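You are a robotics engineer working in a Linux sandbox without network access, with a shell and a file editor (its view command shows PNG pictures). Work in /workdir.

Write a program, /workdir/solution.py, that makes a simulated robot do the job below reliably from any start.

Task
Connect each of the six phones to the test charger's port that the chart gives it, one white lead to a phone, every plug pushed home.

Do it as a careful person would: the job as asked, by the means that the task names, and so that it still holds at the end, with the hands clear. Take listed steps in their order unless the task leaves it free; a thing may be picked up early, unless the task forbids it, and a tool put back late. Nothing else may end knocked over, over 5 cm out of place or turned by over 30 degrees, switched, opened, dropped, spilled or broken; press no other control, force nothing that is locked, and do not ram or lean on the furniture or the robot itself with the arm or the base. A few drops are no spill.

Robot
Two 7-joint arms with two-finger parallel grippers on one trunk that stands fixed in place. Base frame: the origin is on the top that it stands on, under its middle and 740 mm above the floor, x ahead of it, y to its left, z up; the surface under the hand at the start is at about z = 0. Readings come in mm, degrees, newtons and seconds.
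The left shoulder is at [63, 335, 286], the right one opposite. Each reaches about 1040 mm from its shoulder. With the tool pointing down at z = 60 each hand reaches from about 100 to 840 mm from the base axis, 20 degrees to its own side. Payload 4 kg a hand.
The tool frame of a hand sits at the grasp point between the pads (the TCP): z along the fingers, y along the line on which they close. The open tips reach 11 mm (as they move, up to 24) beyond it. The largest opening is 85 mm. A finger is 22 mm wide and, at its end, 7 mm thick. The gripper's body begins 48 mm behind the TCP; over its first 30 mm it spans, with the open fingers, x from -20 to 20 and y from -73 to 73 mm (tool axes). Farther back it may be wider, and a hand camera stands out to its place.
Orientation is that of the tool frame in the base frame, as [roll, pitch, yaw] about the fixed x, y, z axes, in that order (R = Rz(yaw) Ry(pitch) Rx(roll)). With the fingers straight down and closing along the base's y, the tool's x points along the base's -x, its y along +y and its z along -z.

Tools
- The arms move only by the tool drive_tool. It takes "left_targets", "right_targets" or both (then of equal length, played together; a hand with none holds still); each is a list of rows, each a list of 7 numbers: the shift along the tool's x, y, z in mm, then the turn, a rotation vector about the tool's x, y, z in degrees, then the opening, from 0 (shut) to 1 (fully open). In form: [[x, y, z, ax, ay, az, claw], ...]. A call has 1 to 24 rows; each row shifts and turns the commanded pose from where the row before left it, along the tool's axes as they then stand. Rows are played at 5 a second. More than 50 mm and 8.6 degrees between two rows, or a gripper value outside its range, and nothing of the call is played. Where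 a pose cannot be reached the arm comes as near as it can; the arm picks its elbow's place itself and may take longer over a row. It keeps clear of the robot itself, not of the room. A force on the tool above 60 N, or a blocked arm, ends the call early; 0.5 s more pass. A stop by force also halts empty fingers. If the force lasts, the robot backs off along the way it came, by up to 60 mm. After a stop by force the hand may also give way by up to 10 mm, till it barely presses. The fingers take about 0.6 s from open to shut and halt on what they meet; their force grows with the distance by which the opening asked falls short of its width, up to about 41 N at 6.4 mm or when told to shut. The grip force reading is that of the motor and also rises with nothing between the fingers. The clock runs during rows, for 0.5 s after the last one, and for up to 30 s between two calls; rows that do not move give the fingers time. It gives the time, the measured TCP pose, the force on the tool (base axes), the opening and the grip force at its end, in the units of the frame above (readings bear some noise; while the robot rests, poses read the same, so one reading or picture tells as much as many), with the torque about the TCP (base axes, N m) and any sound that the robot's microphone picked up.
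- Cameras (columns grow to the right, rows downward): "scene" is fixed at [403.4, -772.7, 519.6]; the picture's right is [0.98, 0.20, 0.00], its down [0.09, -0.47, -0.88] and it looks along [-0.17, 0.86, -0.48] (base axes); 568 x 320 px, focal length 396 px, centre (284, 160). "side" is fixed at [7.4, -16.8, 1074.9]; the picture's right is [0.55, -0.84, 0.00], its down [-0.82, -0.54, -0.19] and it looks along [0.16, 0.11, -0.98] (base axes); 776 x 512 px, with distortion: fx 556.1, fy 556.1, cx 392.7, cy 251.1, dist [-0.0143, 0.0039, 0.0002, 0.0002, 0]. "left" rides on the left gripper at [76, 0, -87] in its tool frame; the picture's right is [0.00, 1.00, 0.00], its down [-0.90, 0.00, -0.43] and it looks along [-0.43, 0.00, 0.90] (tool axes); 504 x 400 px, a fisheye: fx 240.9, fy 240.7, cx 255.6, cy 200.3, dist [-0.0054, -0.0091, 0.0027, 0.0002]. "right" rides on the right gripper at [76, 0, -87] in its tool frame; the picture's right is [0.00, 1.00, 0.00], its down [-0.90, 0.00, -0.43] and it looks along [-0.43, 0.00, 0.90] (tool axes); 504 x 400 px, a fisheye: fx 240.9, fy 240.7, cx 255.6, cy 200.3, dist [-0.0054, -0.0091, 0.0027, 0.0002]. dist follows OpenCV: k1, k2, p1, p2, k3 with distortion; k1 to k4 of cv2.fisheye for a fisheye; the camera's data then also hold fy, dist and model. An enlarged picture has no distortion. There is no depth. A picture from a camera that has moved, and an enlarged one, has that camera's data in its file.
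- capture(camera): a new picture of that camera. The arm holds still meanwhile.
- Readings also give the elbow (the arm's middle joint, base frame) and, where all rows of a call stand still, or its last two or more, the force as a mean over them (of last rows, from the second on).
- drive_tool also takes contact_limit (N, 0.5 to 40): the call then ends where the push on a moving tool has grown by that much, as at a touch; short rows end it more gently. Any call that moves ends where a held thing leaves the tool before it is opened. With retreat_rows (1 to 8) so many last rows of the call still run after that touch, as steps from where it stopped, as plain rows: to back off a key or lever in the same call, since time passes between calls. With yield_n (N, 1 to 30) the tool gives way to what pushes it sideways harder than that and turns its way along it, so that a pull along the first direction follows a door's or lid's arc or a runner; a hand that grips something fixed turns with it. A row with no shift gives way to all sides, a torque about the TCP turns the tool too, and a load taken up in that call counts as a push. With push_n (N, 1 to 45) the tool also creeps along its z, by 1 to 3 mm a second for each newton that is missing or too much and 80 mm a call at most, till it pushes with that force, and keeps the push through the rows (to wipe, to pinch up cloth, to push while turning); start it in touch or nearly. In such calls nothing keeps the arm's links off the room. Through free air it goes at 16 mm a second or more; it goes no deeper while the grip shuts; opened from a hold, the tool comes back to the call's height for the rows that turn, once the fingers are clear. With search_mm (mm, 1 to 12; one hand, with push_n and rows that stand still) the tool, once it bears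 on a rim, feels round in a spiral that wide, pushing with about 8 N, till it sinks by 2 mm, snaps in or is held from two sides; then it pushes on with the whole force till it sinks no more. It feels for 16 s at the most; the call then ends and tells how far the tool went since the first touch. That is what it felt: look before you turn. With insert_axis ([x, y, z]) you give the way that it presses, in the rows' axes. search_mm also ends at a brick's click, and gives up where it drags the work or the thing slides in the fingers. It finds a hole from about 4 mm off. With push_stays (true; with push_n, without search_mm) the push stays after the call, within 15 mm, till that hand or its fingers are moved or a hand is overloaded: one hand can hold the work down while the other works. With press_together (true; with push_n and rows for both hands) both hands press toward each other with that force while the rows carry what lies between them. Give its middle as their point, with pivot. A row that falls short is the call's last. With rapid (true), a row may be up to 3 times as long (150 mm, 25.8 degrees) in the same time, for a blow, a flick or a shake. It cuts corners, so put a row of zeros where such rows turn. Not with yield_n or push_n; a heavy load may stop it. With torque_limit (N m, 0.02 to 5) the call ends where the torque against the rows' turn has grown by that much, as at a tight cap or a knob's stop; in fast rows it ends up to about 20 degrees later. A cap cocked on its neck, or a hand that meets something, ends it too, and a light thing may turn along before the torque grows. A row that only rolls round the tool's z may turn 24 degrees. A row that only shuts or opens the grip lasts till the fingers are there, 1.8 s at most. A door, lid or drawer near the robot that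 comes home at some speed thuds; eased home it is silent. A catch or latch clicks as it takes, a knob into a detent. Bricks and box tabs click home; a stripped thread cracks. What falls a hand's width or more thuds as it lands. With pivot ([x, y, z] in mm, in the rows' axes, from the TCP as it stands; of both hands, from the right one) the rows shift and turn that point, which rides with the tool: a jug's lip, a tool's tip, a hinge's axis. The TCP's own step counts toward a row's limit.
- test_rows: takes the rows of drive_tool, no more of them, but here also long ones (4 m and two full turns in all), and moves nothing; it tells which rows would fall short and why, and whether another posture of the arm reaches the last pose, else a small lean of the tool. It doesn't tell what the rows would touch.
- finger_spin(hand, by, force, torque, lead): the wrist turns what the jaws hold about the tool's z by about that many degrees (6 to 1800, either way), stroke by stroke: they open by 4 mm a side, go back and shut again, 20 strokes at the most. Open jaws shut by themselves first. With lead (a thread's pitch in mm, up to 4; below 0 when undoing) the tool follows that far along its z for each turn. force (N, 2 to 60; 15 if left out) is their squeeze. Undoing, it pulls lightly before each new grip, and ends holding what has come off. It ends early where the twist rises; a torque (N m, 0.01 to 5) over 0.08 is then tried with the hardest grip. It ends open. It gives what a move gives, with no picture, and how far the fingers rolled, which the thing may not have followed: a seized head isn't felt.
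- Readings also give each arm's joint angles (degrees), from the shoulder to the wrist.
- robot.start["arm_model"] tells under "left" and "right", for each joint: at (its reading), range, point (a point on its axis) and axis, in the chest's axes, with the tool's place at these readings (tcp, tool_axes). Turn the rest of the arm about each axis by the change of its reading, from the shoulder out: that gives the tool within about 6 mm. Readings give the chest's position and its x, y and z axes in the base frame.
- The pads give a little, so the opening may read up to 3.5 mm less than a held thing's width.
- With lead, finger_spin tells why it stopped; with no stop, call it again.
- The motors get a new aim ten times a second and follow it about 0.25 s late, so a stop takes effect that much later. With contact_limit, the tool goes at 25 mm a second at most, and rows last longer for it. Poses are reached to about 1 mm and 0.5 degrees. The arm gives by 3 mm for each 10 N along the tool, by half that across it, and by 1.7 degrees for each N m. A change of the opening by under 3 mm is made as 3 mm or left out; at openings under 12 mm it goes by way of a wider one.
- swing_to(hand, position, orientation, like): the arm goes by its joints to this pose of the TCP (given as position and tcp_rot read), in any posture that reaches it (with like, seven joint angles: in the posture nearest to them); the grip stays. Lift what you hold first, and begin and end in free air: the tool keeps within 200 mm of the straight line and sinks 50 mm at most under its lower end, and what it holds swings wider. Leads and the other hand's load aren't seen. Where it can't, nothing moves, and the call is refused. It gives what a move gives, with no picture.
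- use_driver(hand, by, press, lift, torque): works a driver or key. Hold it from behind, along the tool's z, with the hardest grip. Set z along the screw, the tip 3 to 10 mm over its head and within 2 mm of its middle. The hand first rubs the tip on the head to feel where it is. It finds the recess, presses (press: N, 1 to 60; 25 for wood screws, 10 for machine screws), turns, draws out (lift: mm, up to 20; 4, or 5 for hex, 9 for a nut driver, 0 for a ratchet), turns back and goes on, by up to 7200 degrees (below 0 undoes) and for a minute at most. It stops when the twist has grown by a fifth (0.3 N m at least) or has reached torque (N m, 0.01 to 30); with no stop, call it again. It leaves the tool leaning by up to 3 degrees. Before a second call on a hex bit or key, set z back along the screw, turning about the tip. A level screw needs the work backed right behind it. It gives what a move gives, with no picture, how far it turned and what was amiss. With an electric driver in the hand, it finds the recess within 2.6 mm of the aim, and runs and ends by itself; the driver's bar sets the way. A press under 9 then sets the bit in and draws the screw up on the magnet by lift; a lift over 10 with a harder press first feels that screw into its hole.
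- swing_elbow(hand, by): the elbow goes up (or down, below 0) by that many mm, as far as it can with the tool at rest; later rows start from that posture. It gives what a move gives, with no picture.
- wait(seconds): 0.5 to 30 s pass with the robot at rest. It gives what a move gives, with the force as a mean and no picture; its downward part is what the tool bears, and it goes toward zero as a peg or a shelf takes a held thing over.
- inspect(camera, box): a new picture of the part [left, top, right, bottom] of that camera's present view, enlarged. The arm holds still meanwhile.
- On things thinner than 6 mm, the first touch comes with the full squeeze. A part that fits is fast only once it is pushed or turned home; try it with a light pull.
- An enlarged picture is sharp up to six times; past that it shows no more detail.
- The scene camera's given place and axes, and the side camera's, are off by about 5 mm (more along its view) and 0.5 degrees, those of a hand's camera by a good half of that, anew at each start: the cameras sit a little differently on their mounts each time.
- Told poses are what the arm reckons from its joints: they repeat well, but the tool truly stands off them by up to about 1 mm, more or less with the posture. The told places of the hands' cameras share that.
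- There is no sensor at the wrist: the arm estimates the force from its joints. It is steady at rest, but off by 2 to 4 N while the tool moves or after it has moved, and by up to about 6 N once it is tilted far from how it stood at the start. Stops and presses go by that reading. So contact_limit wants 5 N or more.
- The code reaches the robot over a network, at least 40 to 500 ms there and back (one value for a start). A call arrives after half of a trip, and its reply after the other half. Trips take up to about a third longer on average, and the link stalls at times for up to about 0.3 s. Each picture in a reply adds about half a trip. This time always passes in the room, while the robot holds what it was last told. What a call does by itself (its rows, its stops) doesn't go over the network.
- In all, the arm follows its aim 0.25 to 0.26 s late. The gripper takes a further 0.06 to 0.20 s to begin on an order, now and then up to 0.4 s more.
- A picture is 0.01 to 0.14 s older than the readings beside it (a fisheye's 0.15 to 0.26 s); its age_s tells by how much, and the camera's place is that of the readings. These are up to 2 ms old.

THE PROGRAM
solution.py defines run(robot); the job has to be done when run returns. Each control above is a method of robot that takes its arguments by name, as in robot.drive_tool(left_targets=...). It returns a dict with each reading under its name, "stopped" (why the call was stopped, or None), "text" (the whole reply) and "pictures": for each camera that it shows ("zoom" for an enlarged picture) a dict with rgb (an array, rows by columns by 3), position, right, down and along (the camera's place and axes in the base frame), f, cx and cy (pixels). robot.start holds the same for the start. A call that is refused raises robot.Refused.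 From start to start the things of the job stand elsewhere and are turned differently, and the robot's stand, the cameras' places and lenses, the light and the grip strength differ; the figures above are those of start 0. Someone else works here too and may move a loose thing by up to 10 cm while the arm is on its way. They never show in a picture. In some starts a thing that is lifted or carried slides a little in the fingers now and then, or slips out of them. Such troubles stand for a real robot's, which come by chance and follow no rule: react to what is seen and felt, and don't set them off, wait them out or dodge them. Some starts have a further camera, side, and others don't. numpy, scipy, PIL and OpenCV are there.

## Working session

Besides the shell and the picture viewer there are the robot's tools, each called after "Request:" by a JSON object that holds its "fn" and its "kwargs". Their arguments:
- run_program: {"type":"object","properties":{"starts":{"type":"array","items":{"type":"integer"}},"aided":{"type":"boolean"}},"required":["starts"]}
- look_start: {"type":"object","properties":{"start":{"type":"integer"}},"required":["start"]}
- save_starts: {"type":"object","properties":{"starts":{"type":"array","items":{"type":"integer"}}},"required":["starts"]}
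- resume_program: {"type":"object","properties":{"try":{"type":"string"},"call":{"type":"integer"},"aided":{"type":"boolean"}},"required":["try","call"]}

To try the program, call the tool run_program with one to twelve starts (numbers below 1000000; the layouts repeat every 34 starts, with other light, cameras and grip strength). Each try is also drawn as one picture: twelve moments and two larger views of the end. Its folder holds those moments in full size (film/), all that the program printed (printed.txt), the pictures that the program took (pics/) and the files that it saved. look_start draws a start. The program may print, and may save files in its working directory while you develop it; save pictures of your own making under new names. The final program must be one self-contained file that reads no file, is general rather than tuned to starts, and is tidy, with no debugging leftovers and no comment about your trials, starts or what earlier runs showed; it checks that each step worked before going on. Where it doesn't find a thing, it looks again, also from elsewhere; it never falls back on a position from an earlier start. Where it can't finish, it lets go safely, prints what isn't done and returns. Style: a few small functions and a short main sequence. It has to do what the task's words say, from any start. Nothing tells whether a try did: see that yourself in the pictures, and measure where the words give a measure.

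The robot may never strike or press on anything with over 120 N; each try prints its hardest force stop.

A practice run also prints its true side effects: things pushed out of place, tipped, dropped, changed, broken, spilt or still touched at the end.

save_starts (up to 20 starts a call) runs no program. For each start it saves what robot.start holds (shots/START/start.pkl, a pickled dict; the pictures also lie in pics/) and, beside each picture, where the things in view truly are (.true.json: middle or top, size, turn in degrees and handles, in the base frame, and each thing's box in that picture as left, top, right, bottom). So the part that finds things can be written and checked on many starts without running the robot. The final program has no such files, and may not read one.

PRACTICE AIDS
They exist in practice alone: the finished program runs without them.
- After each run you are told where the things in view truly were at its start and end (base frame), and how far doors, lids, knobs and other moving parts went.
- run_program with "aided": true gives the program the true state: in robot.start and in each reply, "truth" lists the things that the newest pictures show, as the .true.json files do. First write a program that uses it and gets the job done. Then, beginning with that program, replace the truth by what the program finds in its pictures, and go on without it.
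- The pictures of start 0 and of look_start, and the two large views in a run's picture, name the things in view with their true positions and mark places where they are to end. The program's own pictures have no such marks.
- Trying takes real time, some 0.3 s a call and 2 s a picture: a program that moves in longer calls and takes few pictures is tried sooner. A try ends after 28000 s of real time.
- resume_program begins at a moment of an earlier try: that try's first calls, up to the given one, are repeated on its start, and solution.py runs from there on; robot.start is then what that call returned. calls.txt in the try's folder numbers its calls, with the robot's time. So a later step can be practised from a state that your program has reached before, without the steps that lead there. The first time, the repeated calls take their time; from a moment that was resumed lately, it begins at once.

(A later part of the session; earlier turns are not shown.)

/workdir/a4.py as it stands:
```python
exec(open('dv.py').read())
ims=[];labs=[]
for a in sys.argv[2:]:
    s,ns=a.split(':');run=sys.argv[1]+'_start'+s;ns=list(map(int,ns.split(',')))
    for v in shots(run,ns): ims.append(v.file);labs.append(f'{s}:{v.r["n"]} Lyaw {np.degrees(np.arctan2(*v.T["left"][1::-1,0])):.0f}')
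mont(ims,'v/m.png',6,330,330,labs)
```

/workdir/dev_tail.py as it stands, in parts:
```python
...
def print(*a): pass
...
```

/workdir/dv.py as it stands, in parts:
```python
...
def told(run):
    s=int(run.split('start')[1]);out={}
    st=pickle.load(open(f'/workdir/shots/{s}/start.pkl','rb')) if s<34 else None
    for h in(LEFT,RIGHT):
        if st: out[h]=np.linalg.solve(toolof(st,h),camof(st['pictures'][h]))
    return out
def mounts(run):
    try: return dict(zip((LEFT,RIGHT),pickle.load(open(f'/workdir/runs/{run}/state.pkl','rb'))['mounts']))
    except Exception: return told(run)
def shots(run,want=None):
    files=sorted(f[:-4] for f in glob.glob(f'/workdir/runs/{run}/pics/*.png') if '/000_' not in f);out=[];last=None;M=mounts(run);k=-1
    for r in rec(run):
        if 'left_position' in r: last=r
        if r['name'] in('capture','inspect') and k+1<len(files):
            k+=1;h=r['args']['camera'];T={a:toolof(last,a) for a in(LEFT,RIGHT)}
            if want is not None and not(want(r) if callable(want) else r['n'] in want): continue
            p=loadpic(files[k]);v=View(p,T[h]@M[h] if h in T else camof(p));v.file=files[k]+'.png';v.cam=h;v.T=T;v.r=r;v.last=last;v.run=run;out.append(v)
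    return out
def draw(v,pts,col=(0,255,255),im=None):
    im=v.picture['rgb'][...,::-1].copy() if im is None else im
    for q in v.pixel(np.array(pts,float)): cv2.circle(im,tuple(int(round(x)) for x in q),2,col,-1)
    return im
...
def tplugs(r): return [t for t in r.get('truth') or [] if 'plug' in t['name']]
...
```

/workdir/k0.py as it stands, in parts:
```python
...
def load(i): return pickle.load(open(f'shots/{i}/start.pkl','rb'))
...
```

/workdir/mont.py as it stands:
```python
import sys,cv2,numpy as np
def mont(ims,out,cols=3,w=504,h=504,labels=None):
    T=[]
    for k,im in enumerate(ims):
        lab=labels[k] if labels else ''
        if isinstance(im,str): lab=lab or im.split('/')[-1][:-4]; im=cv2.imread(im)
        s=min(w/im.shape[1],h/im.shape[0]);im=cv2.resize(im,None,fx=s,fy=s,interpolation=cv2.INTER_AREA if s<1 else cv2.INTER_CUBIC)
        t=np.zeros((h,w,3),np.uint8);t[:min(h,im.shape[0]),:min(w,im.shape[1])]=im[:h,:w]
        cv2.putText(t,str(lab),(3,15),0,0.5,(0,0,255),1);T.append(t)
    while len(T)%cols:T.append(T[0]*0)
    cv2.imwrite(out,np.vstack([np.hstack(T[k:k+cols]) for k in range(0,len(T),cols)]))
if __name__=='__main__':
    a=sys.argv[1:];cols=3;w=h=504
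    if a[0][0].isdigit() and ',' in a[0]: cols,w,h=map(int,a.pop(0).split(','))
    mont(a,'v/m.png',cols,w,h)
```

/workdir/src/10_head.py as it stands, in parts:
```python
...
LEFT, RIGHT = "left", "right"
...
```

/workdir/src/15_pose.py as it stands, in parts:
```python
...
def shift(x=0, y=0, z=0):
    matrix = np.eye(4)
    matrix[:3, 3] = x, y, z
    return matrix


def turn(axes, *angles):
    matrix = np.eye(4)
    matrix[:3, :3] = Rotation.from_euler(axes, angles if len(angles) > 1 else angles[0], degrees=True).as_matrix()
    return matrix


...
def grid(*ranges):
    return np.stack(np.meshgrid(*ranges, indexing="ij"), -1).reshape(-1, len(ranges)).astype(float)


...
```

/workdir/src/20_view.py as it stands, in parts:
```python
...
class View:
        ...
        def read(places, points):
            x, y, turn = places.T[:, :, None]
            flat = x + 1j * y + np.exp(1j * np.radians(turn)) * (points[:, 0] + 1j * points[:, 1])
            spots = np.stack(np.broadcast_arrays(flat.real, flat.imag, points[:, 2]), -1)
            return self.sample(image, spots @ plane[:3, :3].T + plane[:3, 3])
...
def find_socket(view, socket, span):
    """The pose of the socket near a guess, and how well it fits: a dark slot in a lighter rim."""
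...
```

View /workdir/v/m.png

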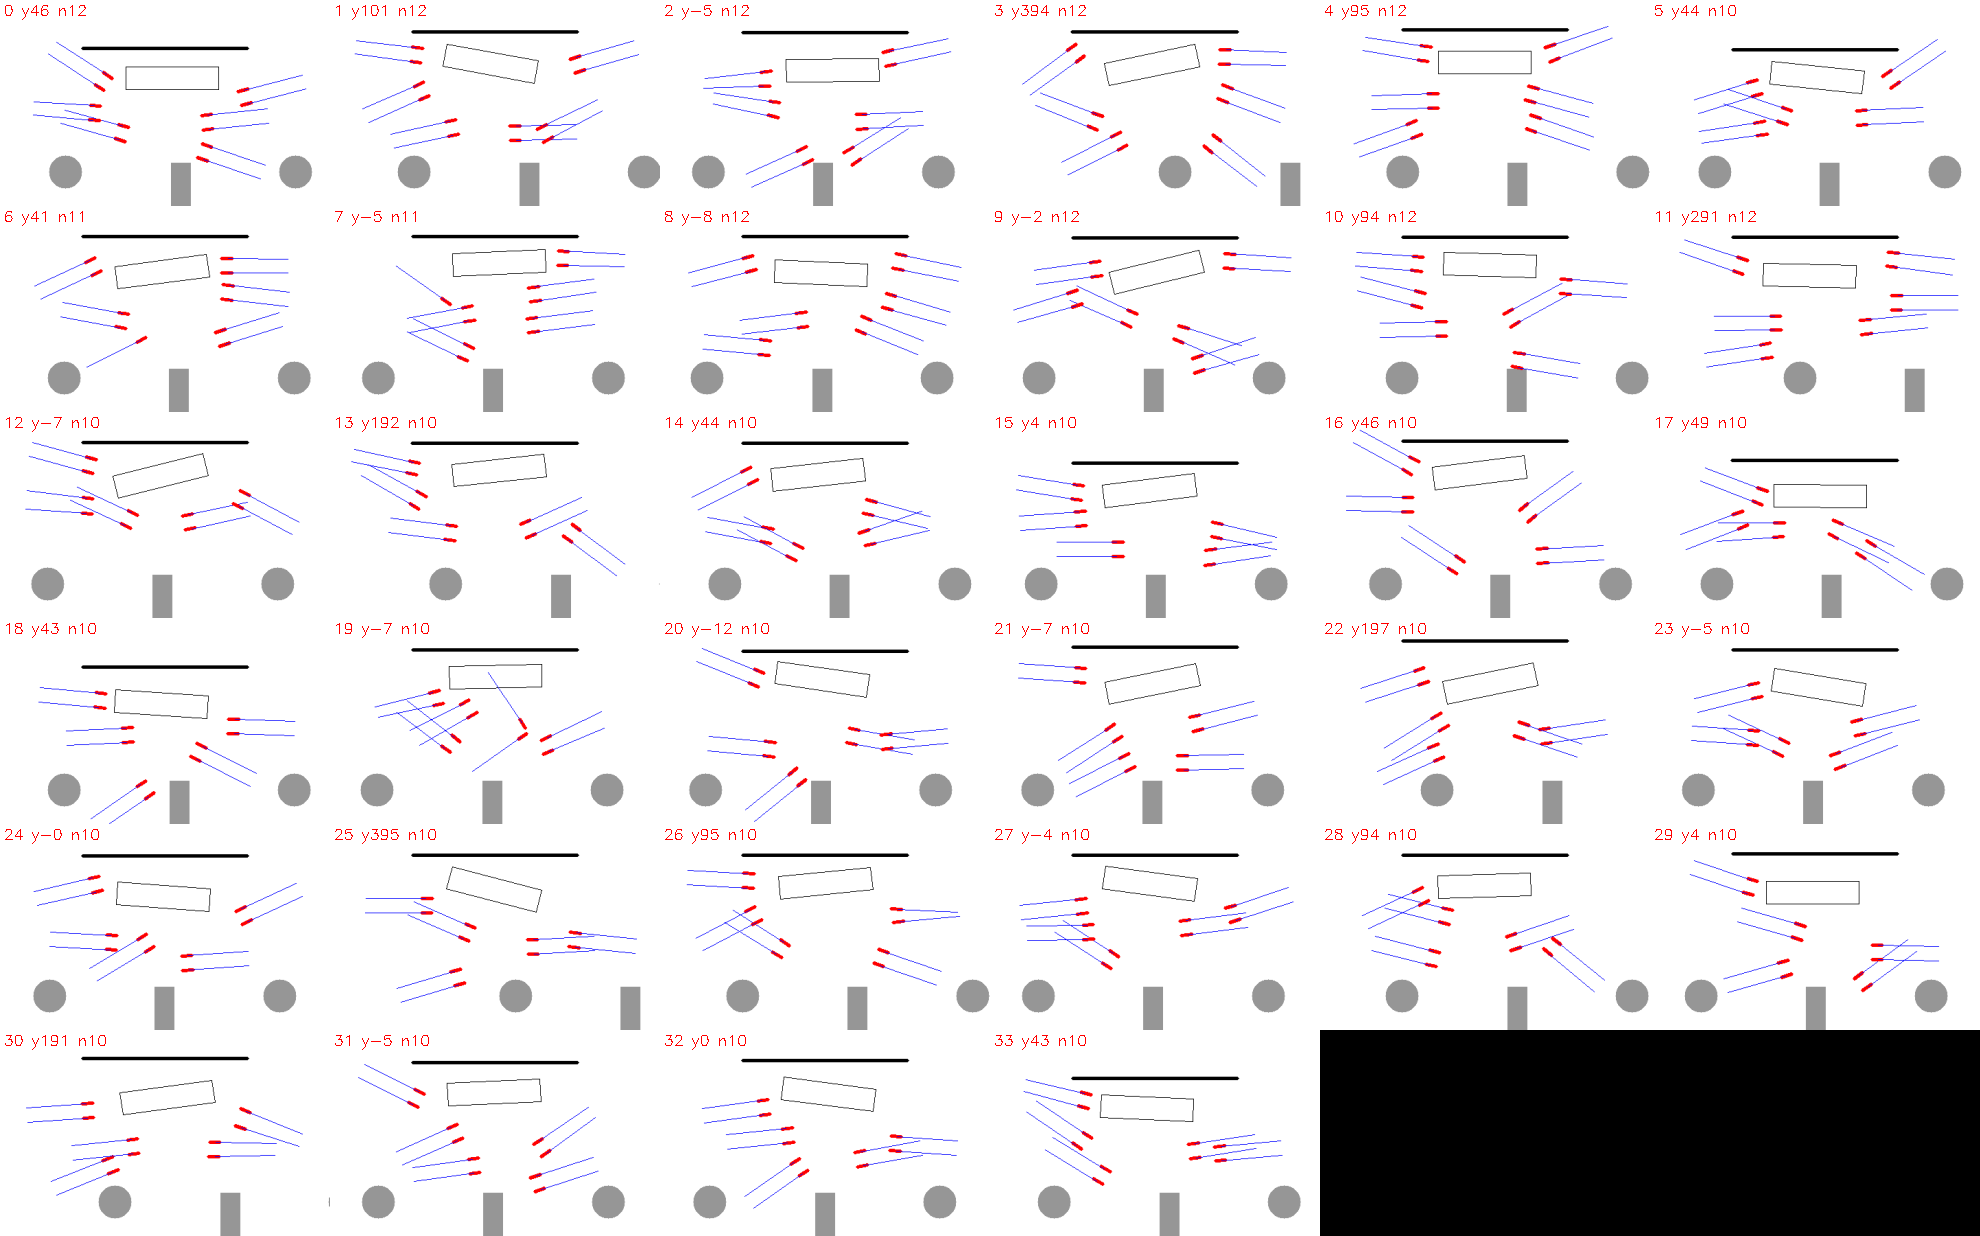

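```bash
cd /workdir; python3 - <<'E'
s=open('dv.py').read()
s=s.replace("k+=1;h=r['args']['camera'];T=","k+=1\n            if last is None: continue\n            h=r['args']['camera'];T=")
open('dv.py','w').write(s)
E
sed -i 's/6,330,330/4,330,330/' a4.py; python3 a4.py 021 10:94,103,104,118,119 7:272,288,306
```

```text
(no output)
```

View /workdir/v/m.png

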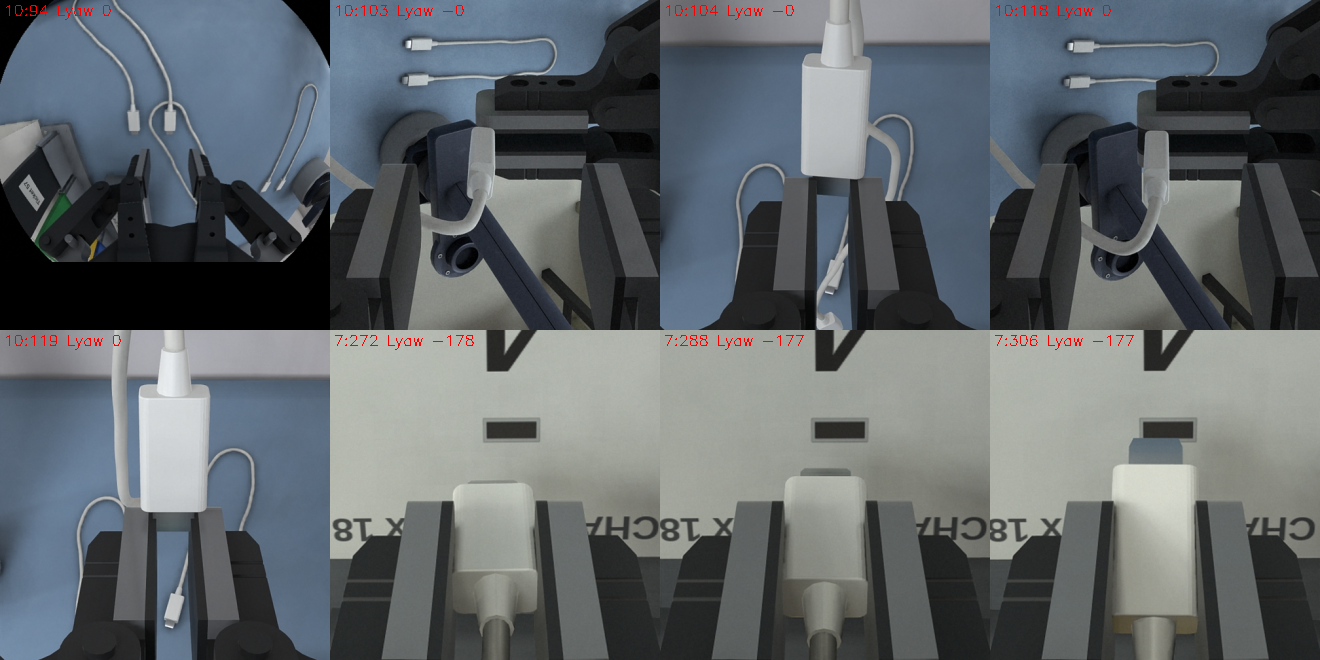

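```bash
cd /workdir; cat > c1.py <<'E'
exec(open('dv.py').read())
import re,collections
def nums(l): return [float(x) for x in re.findall(r'-?\d+\.?\d*',l)]
def attempts(tag):
    out=[]
    for f in sorted(glob.glob(f'runs/{tag}_start*/log.txt')):
        run=f.split('/')[1];a=None
        for l in open(f):
            w=l.split()
            if len(w)<3 or not w[0].isdigit(): continue
            n=int(w[0]);rest=' '.join(w[3:])
            if w[2]=='---':
                a=None
                if w[4].startswith('plug_'): a=dict(run=run,n=n,port=int(w[3]),kind=w[4][5],held=[],push=[],ok=False,why='');out.append(a)
            elif a is None: continue
            elif w[2]=='socket': a['socket']=nums(rest);a['look']=n
            elif w[2]=='held': a['held'].append(nums(rest))
            elif w[2]=='touch': a['touch']=nums(rest);a['tn']=n
            elif w[2]=='pushed': a['push'].append(nums(rest));a['pn']=n
            elif 'snap' in l: a['ok']=True
            elif w[2]=='TROUBLE': a['why']=' '.join(w[5:])[-12:]
    return out
if __name__=='__main__':
    A=attempts(sys.argv[1])
    for k in 'pc':
        B=[a for a in A if a['kind']==k and 'touch' in a];ok=[a for a in B if a['ok']]
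        print(k,len(ok),'/',len(B),'force',sorted(collections.Counter(a['push'][-1][0] for a in ok).items()))
        for nm,X in(('touch',[a['touch'] for a in ok]),('home',[a['push'][-1][1:] for a in ok]),('held',[a['held'][-1] for a in ok])): print('  ',nm,np.mean(X,0),np.std(X,0))
    for a in A:
        if not a['ok']: print(a['run'][9:],a['n'],a['kind'],a['port'],a['why'][-6:],'held',*a['held'][-1:],'touch',a.get('touch'),' '.join(f'{p[1]:.1f},{p[2]:.1f},{-p[3]:.1f}' for p in a['push']))
E
python3 c1.py 021
```

```text
p 57 / 70 force [(14.0, 14), (20.0, 29), (26.0, 14)]
   touch [ 0.25  0.06 -5.66] [0.45 0.42 0.66]
   home [ 1.26  0.04 -0.65] [0.64 0.36 0.41]
   held [23.76  0.87  2.06  1.29] [0.97 1.1  2.25 0.09]
c 55 / 67 force [(14.0, 21), (20.0, 23), (26.0, 11)]
   touch [-0.19 -0.23 -5.33] [0.43 0.43 0.68]
   home [-0.16 -0.21 -0.83] [0.39 0.41 0.51]
   held [22.46  0.52 -0.59  1.04] [0.77 0.87 1.24 0.09]
0 219 c 4 o home held [23.38, 0.16, -1.67, 0.81] touch [-0.72, -0.43, -6.3] -0.5,-0.3,6.2 -0.6,-0.4,6.2 -0.9,-0.5,5.9
0 291 p 3 o home held [24.28, 0.12, 3.04, 1.2] touch [-0.41, 0.38, -6.7] 0.6,0.1,7.0 0.4,0.3,7.0 1.1,0.3,6.5
0 406 c 6 o home held [22.71, 0.75, -0.59, 0.81] touch [-0.2, -0.17, -6.5] -0.3,-0.2,6.4 -0.2,-0.3,6.4 -0.3,-0.4,6.3
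0 422 c 6 o home held [22.18, 1.2, 2.22, 0.98] touch [-0.62, -0.12, -7.1] -0.8,-0.1,7.1 -0.8,-0.2,7.1 -1.3,-0.4,6.7
0 438 c 6 o home held [21.98, 1.16, 3.7, 1.05] touch [-1.39, 0.35, -6.2] -1.5,0.3,6.2 -1.5,0.3,6.1 -1.6,0.4,6.0
0 523 p 5 o home held [25.08, 0.72, 0.96, 1.4] touch [0.08, 0.24, -7.1] 0.9,1.0,7.4 1.5,1.7,7.2 1.7,1.8,7.0
0 538 p 5 o home held [24.8, 0.69, 2.41, 1.37] touch [0.3, 0.07, -6.4] 0.4,0.4,6.5 1.2,1.1,6.6 1.1,1.3,6.5
0 553 p 5 o home held [24.9, 0.58, 2.67, 1.41] touch [0.37, 0.62, -6.2] 0.4,0.6,6.2 0.7,1.2,6.2 1.5,1.1,6.1
0 599 p 5 o home held [22.39, 1.24, 0.11, 1.4] touch [-0.25, 0.39, -6.7] 0.8,1.4,7.2 1.9,1.3,7.0 2.0,1.3,6.9
0 614 p 5 o home held [22.27, 1.46, 1.41, 1.34] touch [0.3, 0.27, -6.5] 0.8,0.5,6.6 0.7,0.9,6.6 0.9,1.0,6.5
0 629 p 5 o home held [22.15, 1.71, 2.96, 1.25] touch [0.78, -0.49, -7.0] 0.5,-0.1,7.1 0.3,0.9,6.9 1.2,0.9,7.2
0 699 p 5 o home held [24.08, 1.72, 0.67, 1.38] touch [0.54, 0.22, -6.4] 1.0,0.3,6.4 1.7,0.5,6.4 2.0,0.7,6.3
0 714 p 5 o home held [23.94, 1.87, 2.63, 1.34] touch [0.16, 0.39, -6.7] 0.9,1.2,6.9 0.7,1.3,6.9 1.2,1.2,6.7
0 750 c 5 ingers held [27.7, 4.95, 14.26, 0.97] touch None 
0 770 c 5 o home held [22.11, 0.54, -1.22, 0.81] touch [0.07, -0.06, -6.9] 0.2,-0.1,6.9 0.2,-0.1,6.9 0.1,-0.2,6.8
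0 786 c 5 o home held [22.0, 0.4, -0.67, 0.92] touch [-0.75, -0.63, -6.2] -0.6,-0.5,6.1 -0.7,-0.6,6.1 -0.7,-0.5,6.1
0 802 c 5 o home held [21.4, 0.68, 0.26, 0.89] touch [-0.43, -0.01, -7.0] -0.4,-0.1,7.0 -0.4,-0.1,7.0 -0.7,-0.1,6.8
11 157 c 2 ingers held [22.67, 9.24, -7.67, 0.83] touch None 
11 178 c 2 o home held [22.11, -1.18, -0.11, 0.89] touch [-0.83, -0.2, -6.9] -0.8,-0.2,6.9 -0.9,-0.2,6.8 -1.2,-0.3,6.5
13 397 c 6 ingers held [16.08, 5.39, -2.93, 1.28] touch None 
13 419 c 6 t seen held [20.4, 3.67, -1.3, 1.13] touch None 
13 428 c 6 ingers held [14.2, 7.69, -3.56, 1.38] touch None 
15 199 p 4 o home held [23.12, 0.14, 3.33, 1.27] touch [-0.1, 0.6, -6.9] 1.4,0.6,7.2 1.8,0.9,7.2 1.8,1.3,7.1
18 425 p 5 o home held [23.96, -1.47, 3.3, 1.14] touch [0.0, 0.35, -7.1] -0.1,0.9,7.0 0.1,0.8,7.0 0.3,0.9,6.9
2 453 p 5 o home held [22.49, 1.36, -2.33, 1.36] touch [0.24, -0.36, -6.0] 1.0,0.5,5.9 1.2,0.7,5.9 1.3,0.6,5.9
25 302 p 3 ingers held [23.0, 5.61, -1.04, 1.11] touch None 
25 536 p 5 o home held [21.79, 2.5, -0.11, 1.37] touch [0.45, 0.08, -6.0] 2.1,0.3,6.2 2.1,0.3,6.2 2.1,0.3,6.2
7 160 c 2 o home held [22.4, -0.58, -0.19, 1.14] touch [0.62, -0.59, -6.7] 0.6,-0.7,6.7 0.6,-0.7,6.6 0.5,-0.8,6.5
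7 176 c 2 o home held [22.01, -0.31, 0.74, 1.13] touch [-0.51, 0.62, -7.1] -0.5,0.5,7.1 -0.5,0.5,7.1 -0.6,0.4,7.0
7 268 c 4 o home held [23.99, 2.39, 0.3, 1.22] touch [-0.09, -0.71, -6.6] -0.2,-0.7,6.6 -0.6,-0.9,6.5 -2.2,-0.7,5.8
7 284 c 4 o home held [23.15, 3.23, 7.11, 1.24] touch [-0.8, 0.69, -6.8] -0.7,-0.6,4.5 -1.1,-0.6,4.3 -2.7,-0.3,3.0 -3.7,-0.7,2.4 -6.9,-0.7,-0.9
7 302 c 4 ingers held [23.15, 7.79, -4.93, 0.72] touch None 
```

```bash
cd /workdir; python3 - <<'E'
exec(open('c1.py').read().split("if __name__")[0])
A=attempts('021');F=[a for a in A if not a['ok'] and 'touch' in a]
ims=[];labs=[]
for run in sorted({a['run'] for a in F}):
    aa={a['pn']+1:a for a in F if a['run']==run}
    for v in shots(run,list(aa)):
        a=aa[v.r['n']];im=cv2.imread(v.file);ims.append(im[60:360,100:400]);labs.append(f"{run[9:]}:{a['n']} y{a['push'][-1][2]}")
mont(ims,'v/m.png',7,260,260,labs)
R=rec('021_start0');print(tplugs(at(R,235))[:2] or [r['n'] for r in R if r.get('truth')][:5])
E
```

```text
[{'name': 'charging lead plug', 'centre': [332.0, 3.0, 69.0], 'size': [13.0, 8.0, 38.0], 'yaw': -92.0, 'tilt': 5, 'foot_top_z': [50.0, 89.0]}, {'name': 'charging lead plug', 'centre': [417.0, 85.0, 159.0], 'size': [13.0, 8.0, 38.0], 'yaw': 89.0, 'tilt': 1, 'foot_top_z': [140.0, 178.0]}]
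```

View /workdir/v/m.png

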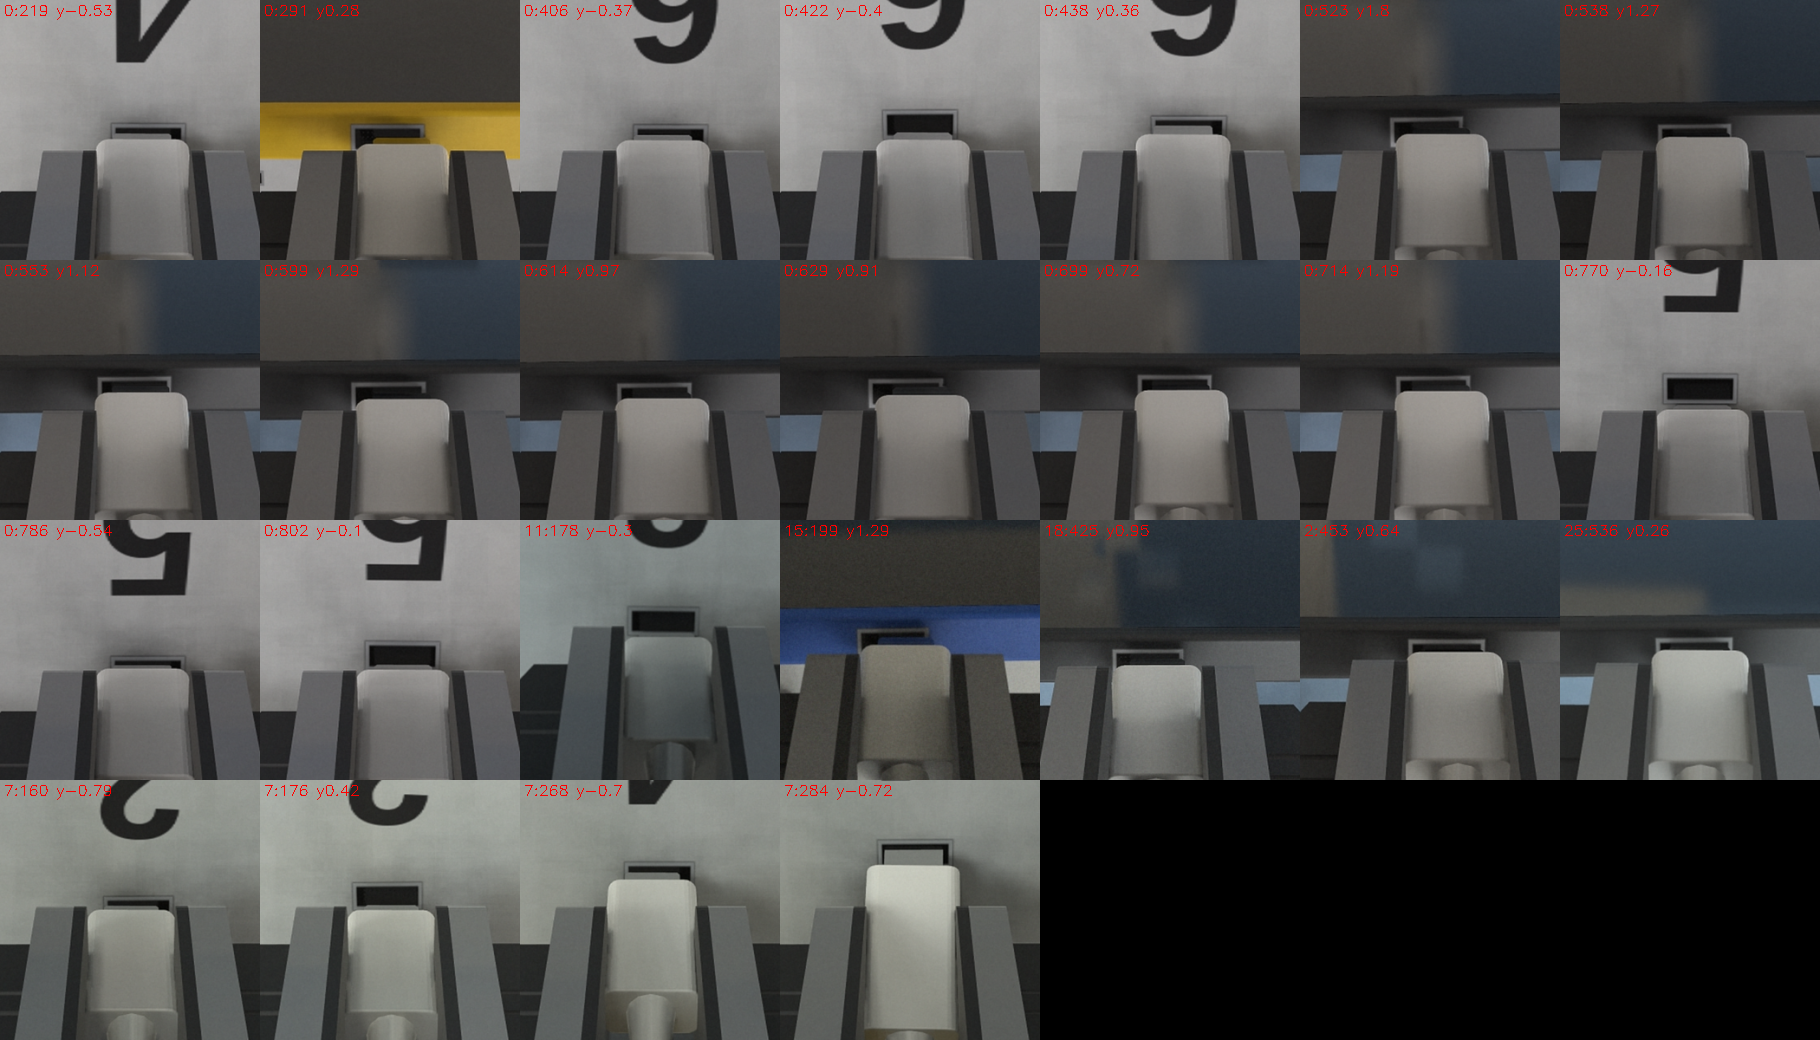

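```bash
cd /workdir; python3 - <<'E'
exec(open('c1.py').read().split("if __name__")[0])
A=attempts('021');F=[a for a in A if (a['run'][9:],a['n']) in(('0',219),('0',291),('0',406),('0',523),('0',770),('11',178),('11',157),('15',199),('25',302),('25',536),('7',160),('7',268))]
ims=[];labs=[]
for a in F:
    v=shots(a['run'],[a['look']])[0];d,x,lean,fit=a['held'][-1];P=v.T[LEFT]@shift(x,0,d)@turn('Y',lean)
    im=cv2.imread(v.file);im=(255*(im/255)**.7).astype(np.uint8)
    for pts,col in((grid([1.2],[-3,3],[18.2]),(0,0,255)),(grid([4],[-6.5,-3,3,6.5],[-11.7,11.7]),(0,255,0))): im=draw(v,pts@P[:3,:3].T+P[:3,3],col,im)
    ims.append(im[100:480,90:410]);labs.append(f"{a['run'][9:]}:{a['n']} {x} {lean}")
mont(ims,'v/m.png',6,320,380,labs)
E
```

```text
(no output)
```

View /workdir/v/m.png

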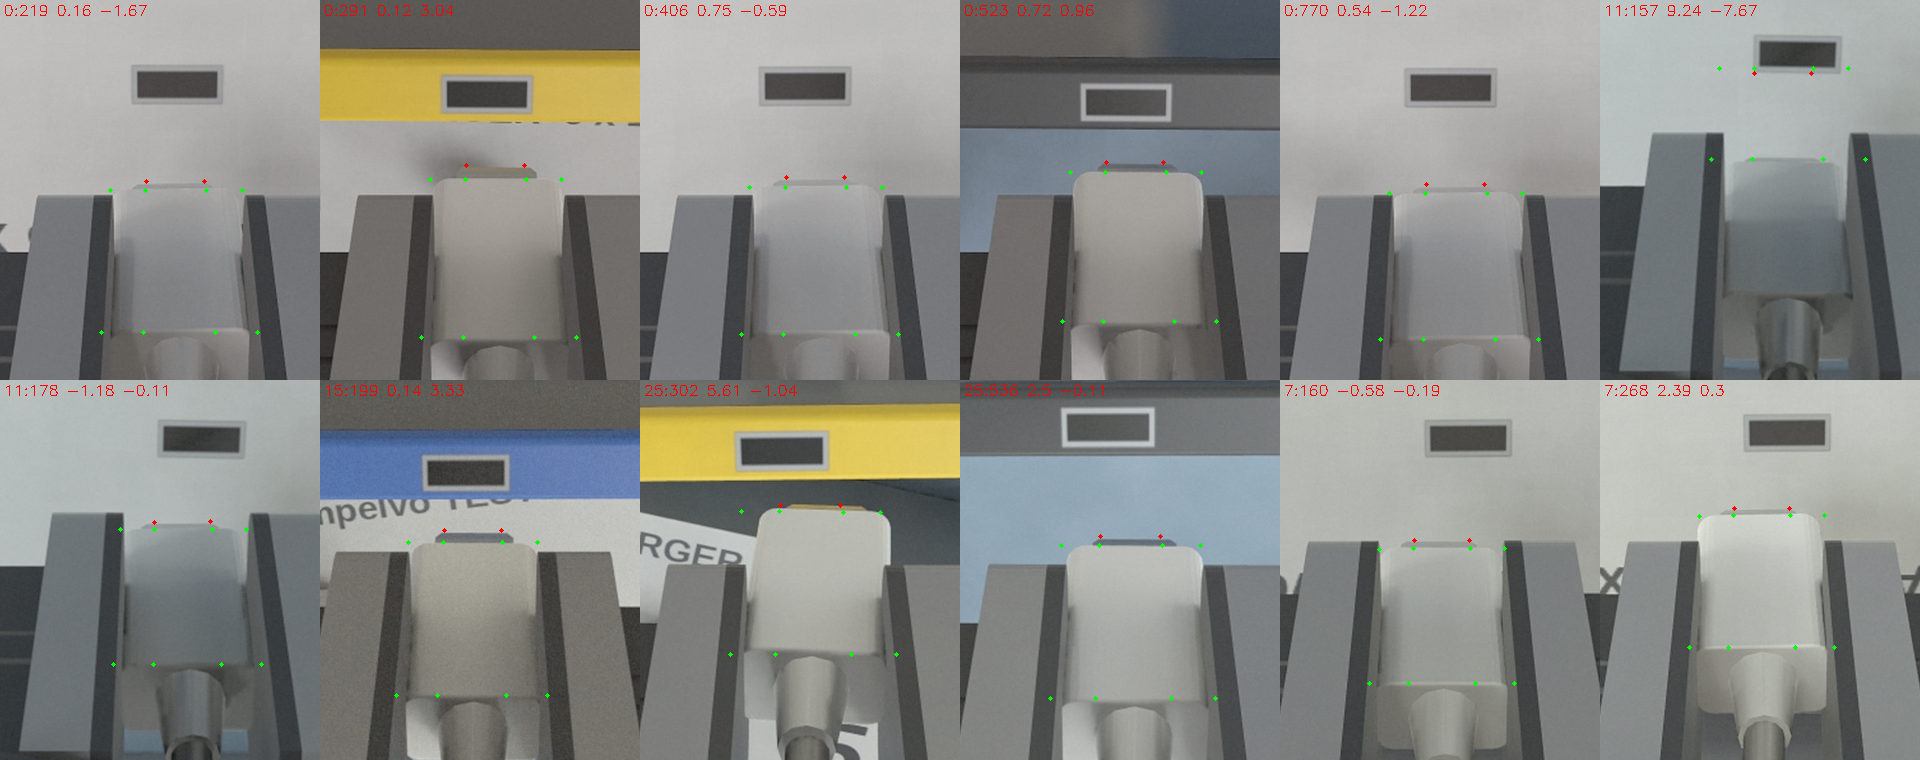

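```bash
cd /workdir; python3 - <<'E'
exec(open('c1.py').read().split("if __name__")[0])
A=attempts('021');F=[a for a in A if (a['run'][9:],a['n']) in(('0',219),('0',291),('0',422),('0',523),('0',770),('0',802),('11',178),('15',199),('18',425),('25',536),('7',160),('7',176))]
ims=[];labs=[]
for a in F:
    v0,v=shots(a['run'],[a['look'],a['pn']+1]);d,x,lean,fit=a['held'][-1];P=v.T[LEFT]@shift(x,0,d)@turn('Y',lean)
    st=pickle.load(open(f"runs/{a['run']}/state.pkl",'rb'));S,_=find_socket(v0,shift(*a['socket'][:3])@turn('Z',st['charger'][2] if a['kind']=='c' else st['phones'][2]),3)
    im=cv2.imread(v.file);im=(255*(im/255)**.7).astype(np.uint8)
    for Q,pts,col in((P,grid([1.2],[-3,3],[18.2]),(0,0,255)),(P,grid([4],[-3,3],[-11.7,11.7]),(0,255,0)),(S,grid([-1.65,1.65],[-4.6,4.6],[0]),(255,255,0))): im=draw(v,pts@Q[:3,:3].T+Q[:3,3],col,im)
    ims.append(im[100:400,110:410]);labs.append(f"{a['run'][9:]}:{a['n']}")
    print(labs[-1],'tip in socket',(np.linalg.solve(S,P)@[0,0,19,1])[:3],'mount',(mounts(a['run'])[LEFT]-told(a['run'])[LEFT])[:3,3])
mont(ims,'v/m.png',6,320,320,labs)
E
```

```text
0:219 tip in socket [ 1.45 -0.82 -1.17] mount [ 0.54 -0.49  3.96]
0:291 tip in socket [ 1.77 -0.42 -0.56] mount [ 0.54 -0.49  3.96]
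0:422 tip in socket [ 2.34  0.1  -0.21] mount [ 0.54 -0.49  3.96]
0:523 tip in socket [ 2.38 -2.54  0.02] mount [ 0.54 -0.49  3.96]
0:770 tip in socket [ 1.52  0.19 -0.2 ] mount [ 0.54 -0.49  3.96]
0:802 tip in socket [ 1.07 -0.39 -0.21] mount [ 0.54 -0.49  3.96]
11:178 tip in socket [ 2.7   0.02 -0.51] mount [-0.52 -3.42 -3.96]
15:199 tip in socket [ 2.67 -1.65  0.  ] mount [ 0.62 -0.41 -0.56]
18:425 tip in socket [ 1.23 -1.33 -0.17] mount [ 3.73  0.78 -0.19]
25:536 tip in socket [ 2.24 -0.33 -0.77] mount [-1.75 -2.41  6.96]
7:160 tip in socket [-0.29 -0.72 -0.5 ] mount [ 1.8   0.44 -4.7 ]
7:176 tip in socket [2.08 0.98 0.  ] mount [ 1.8   0.44 -4.7 ]
```

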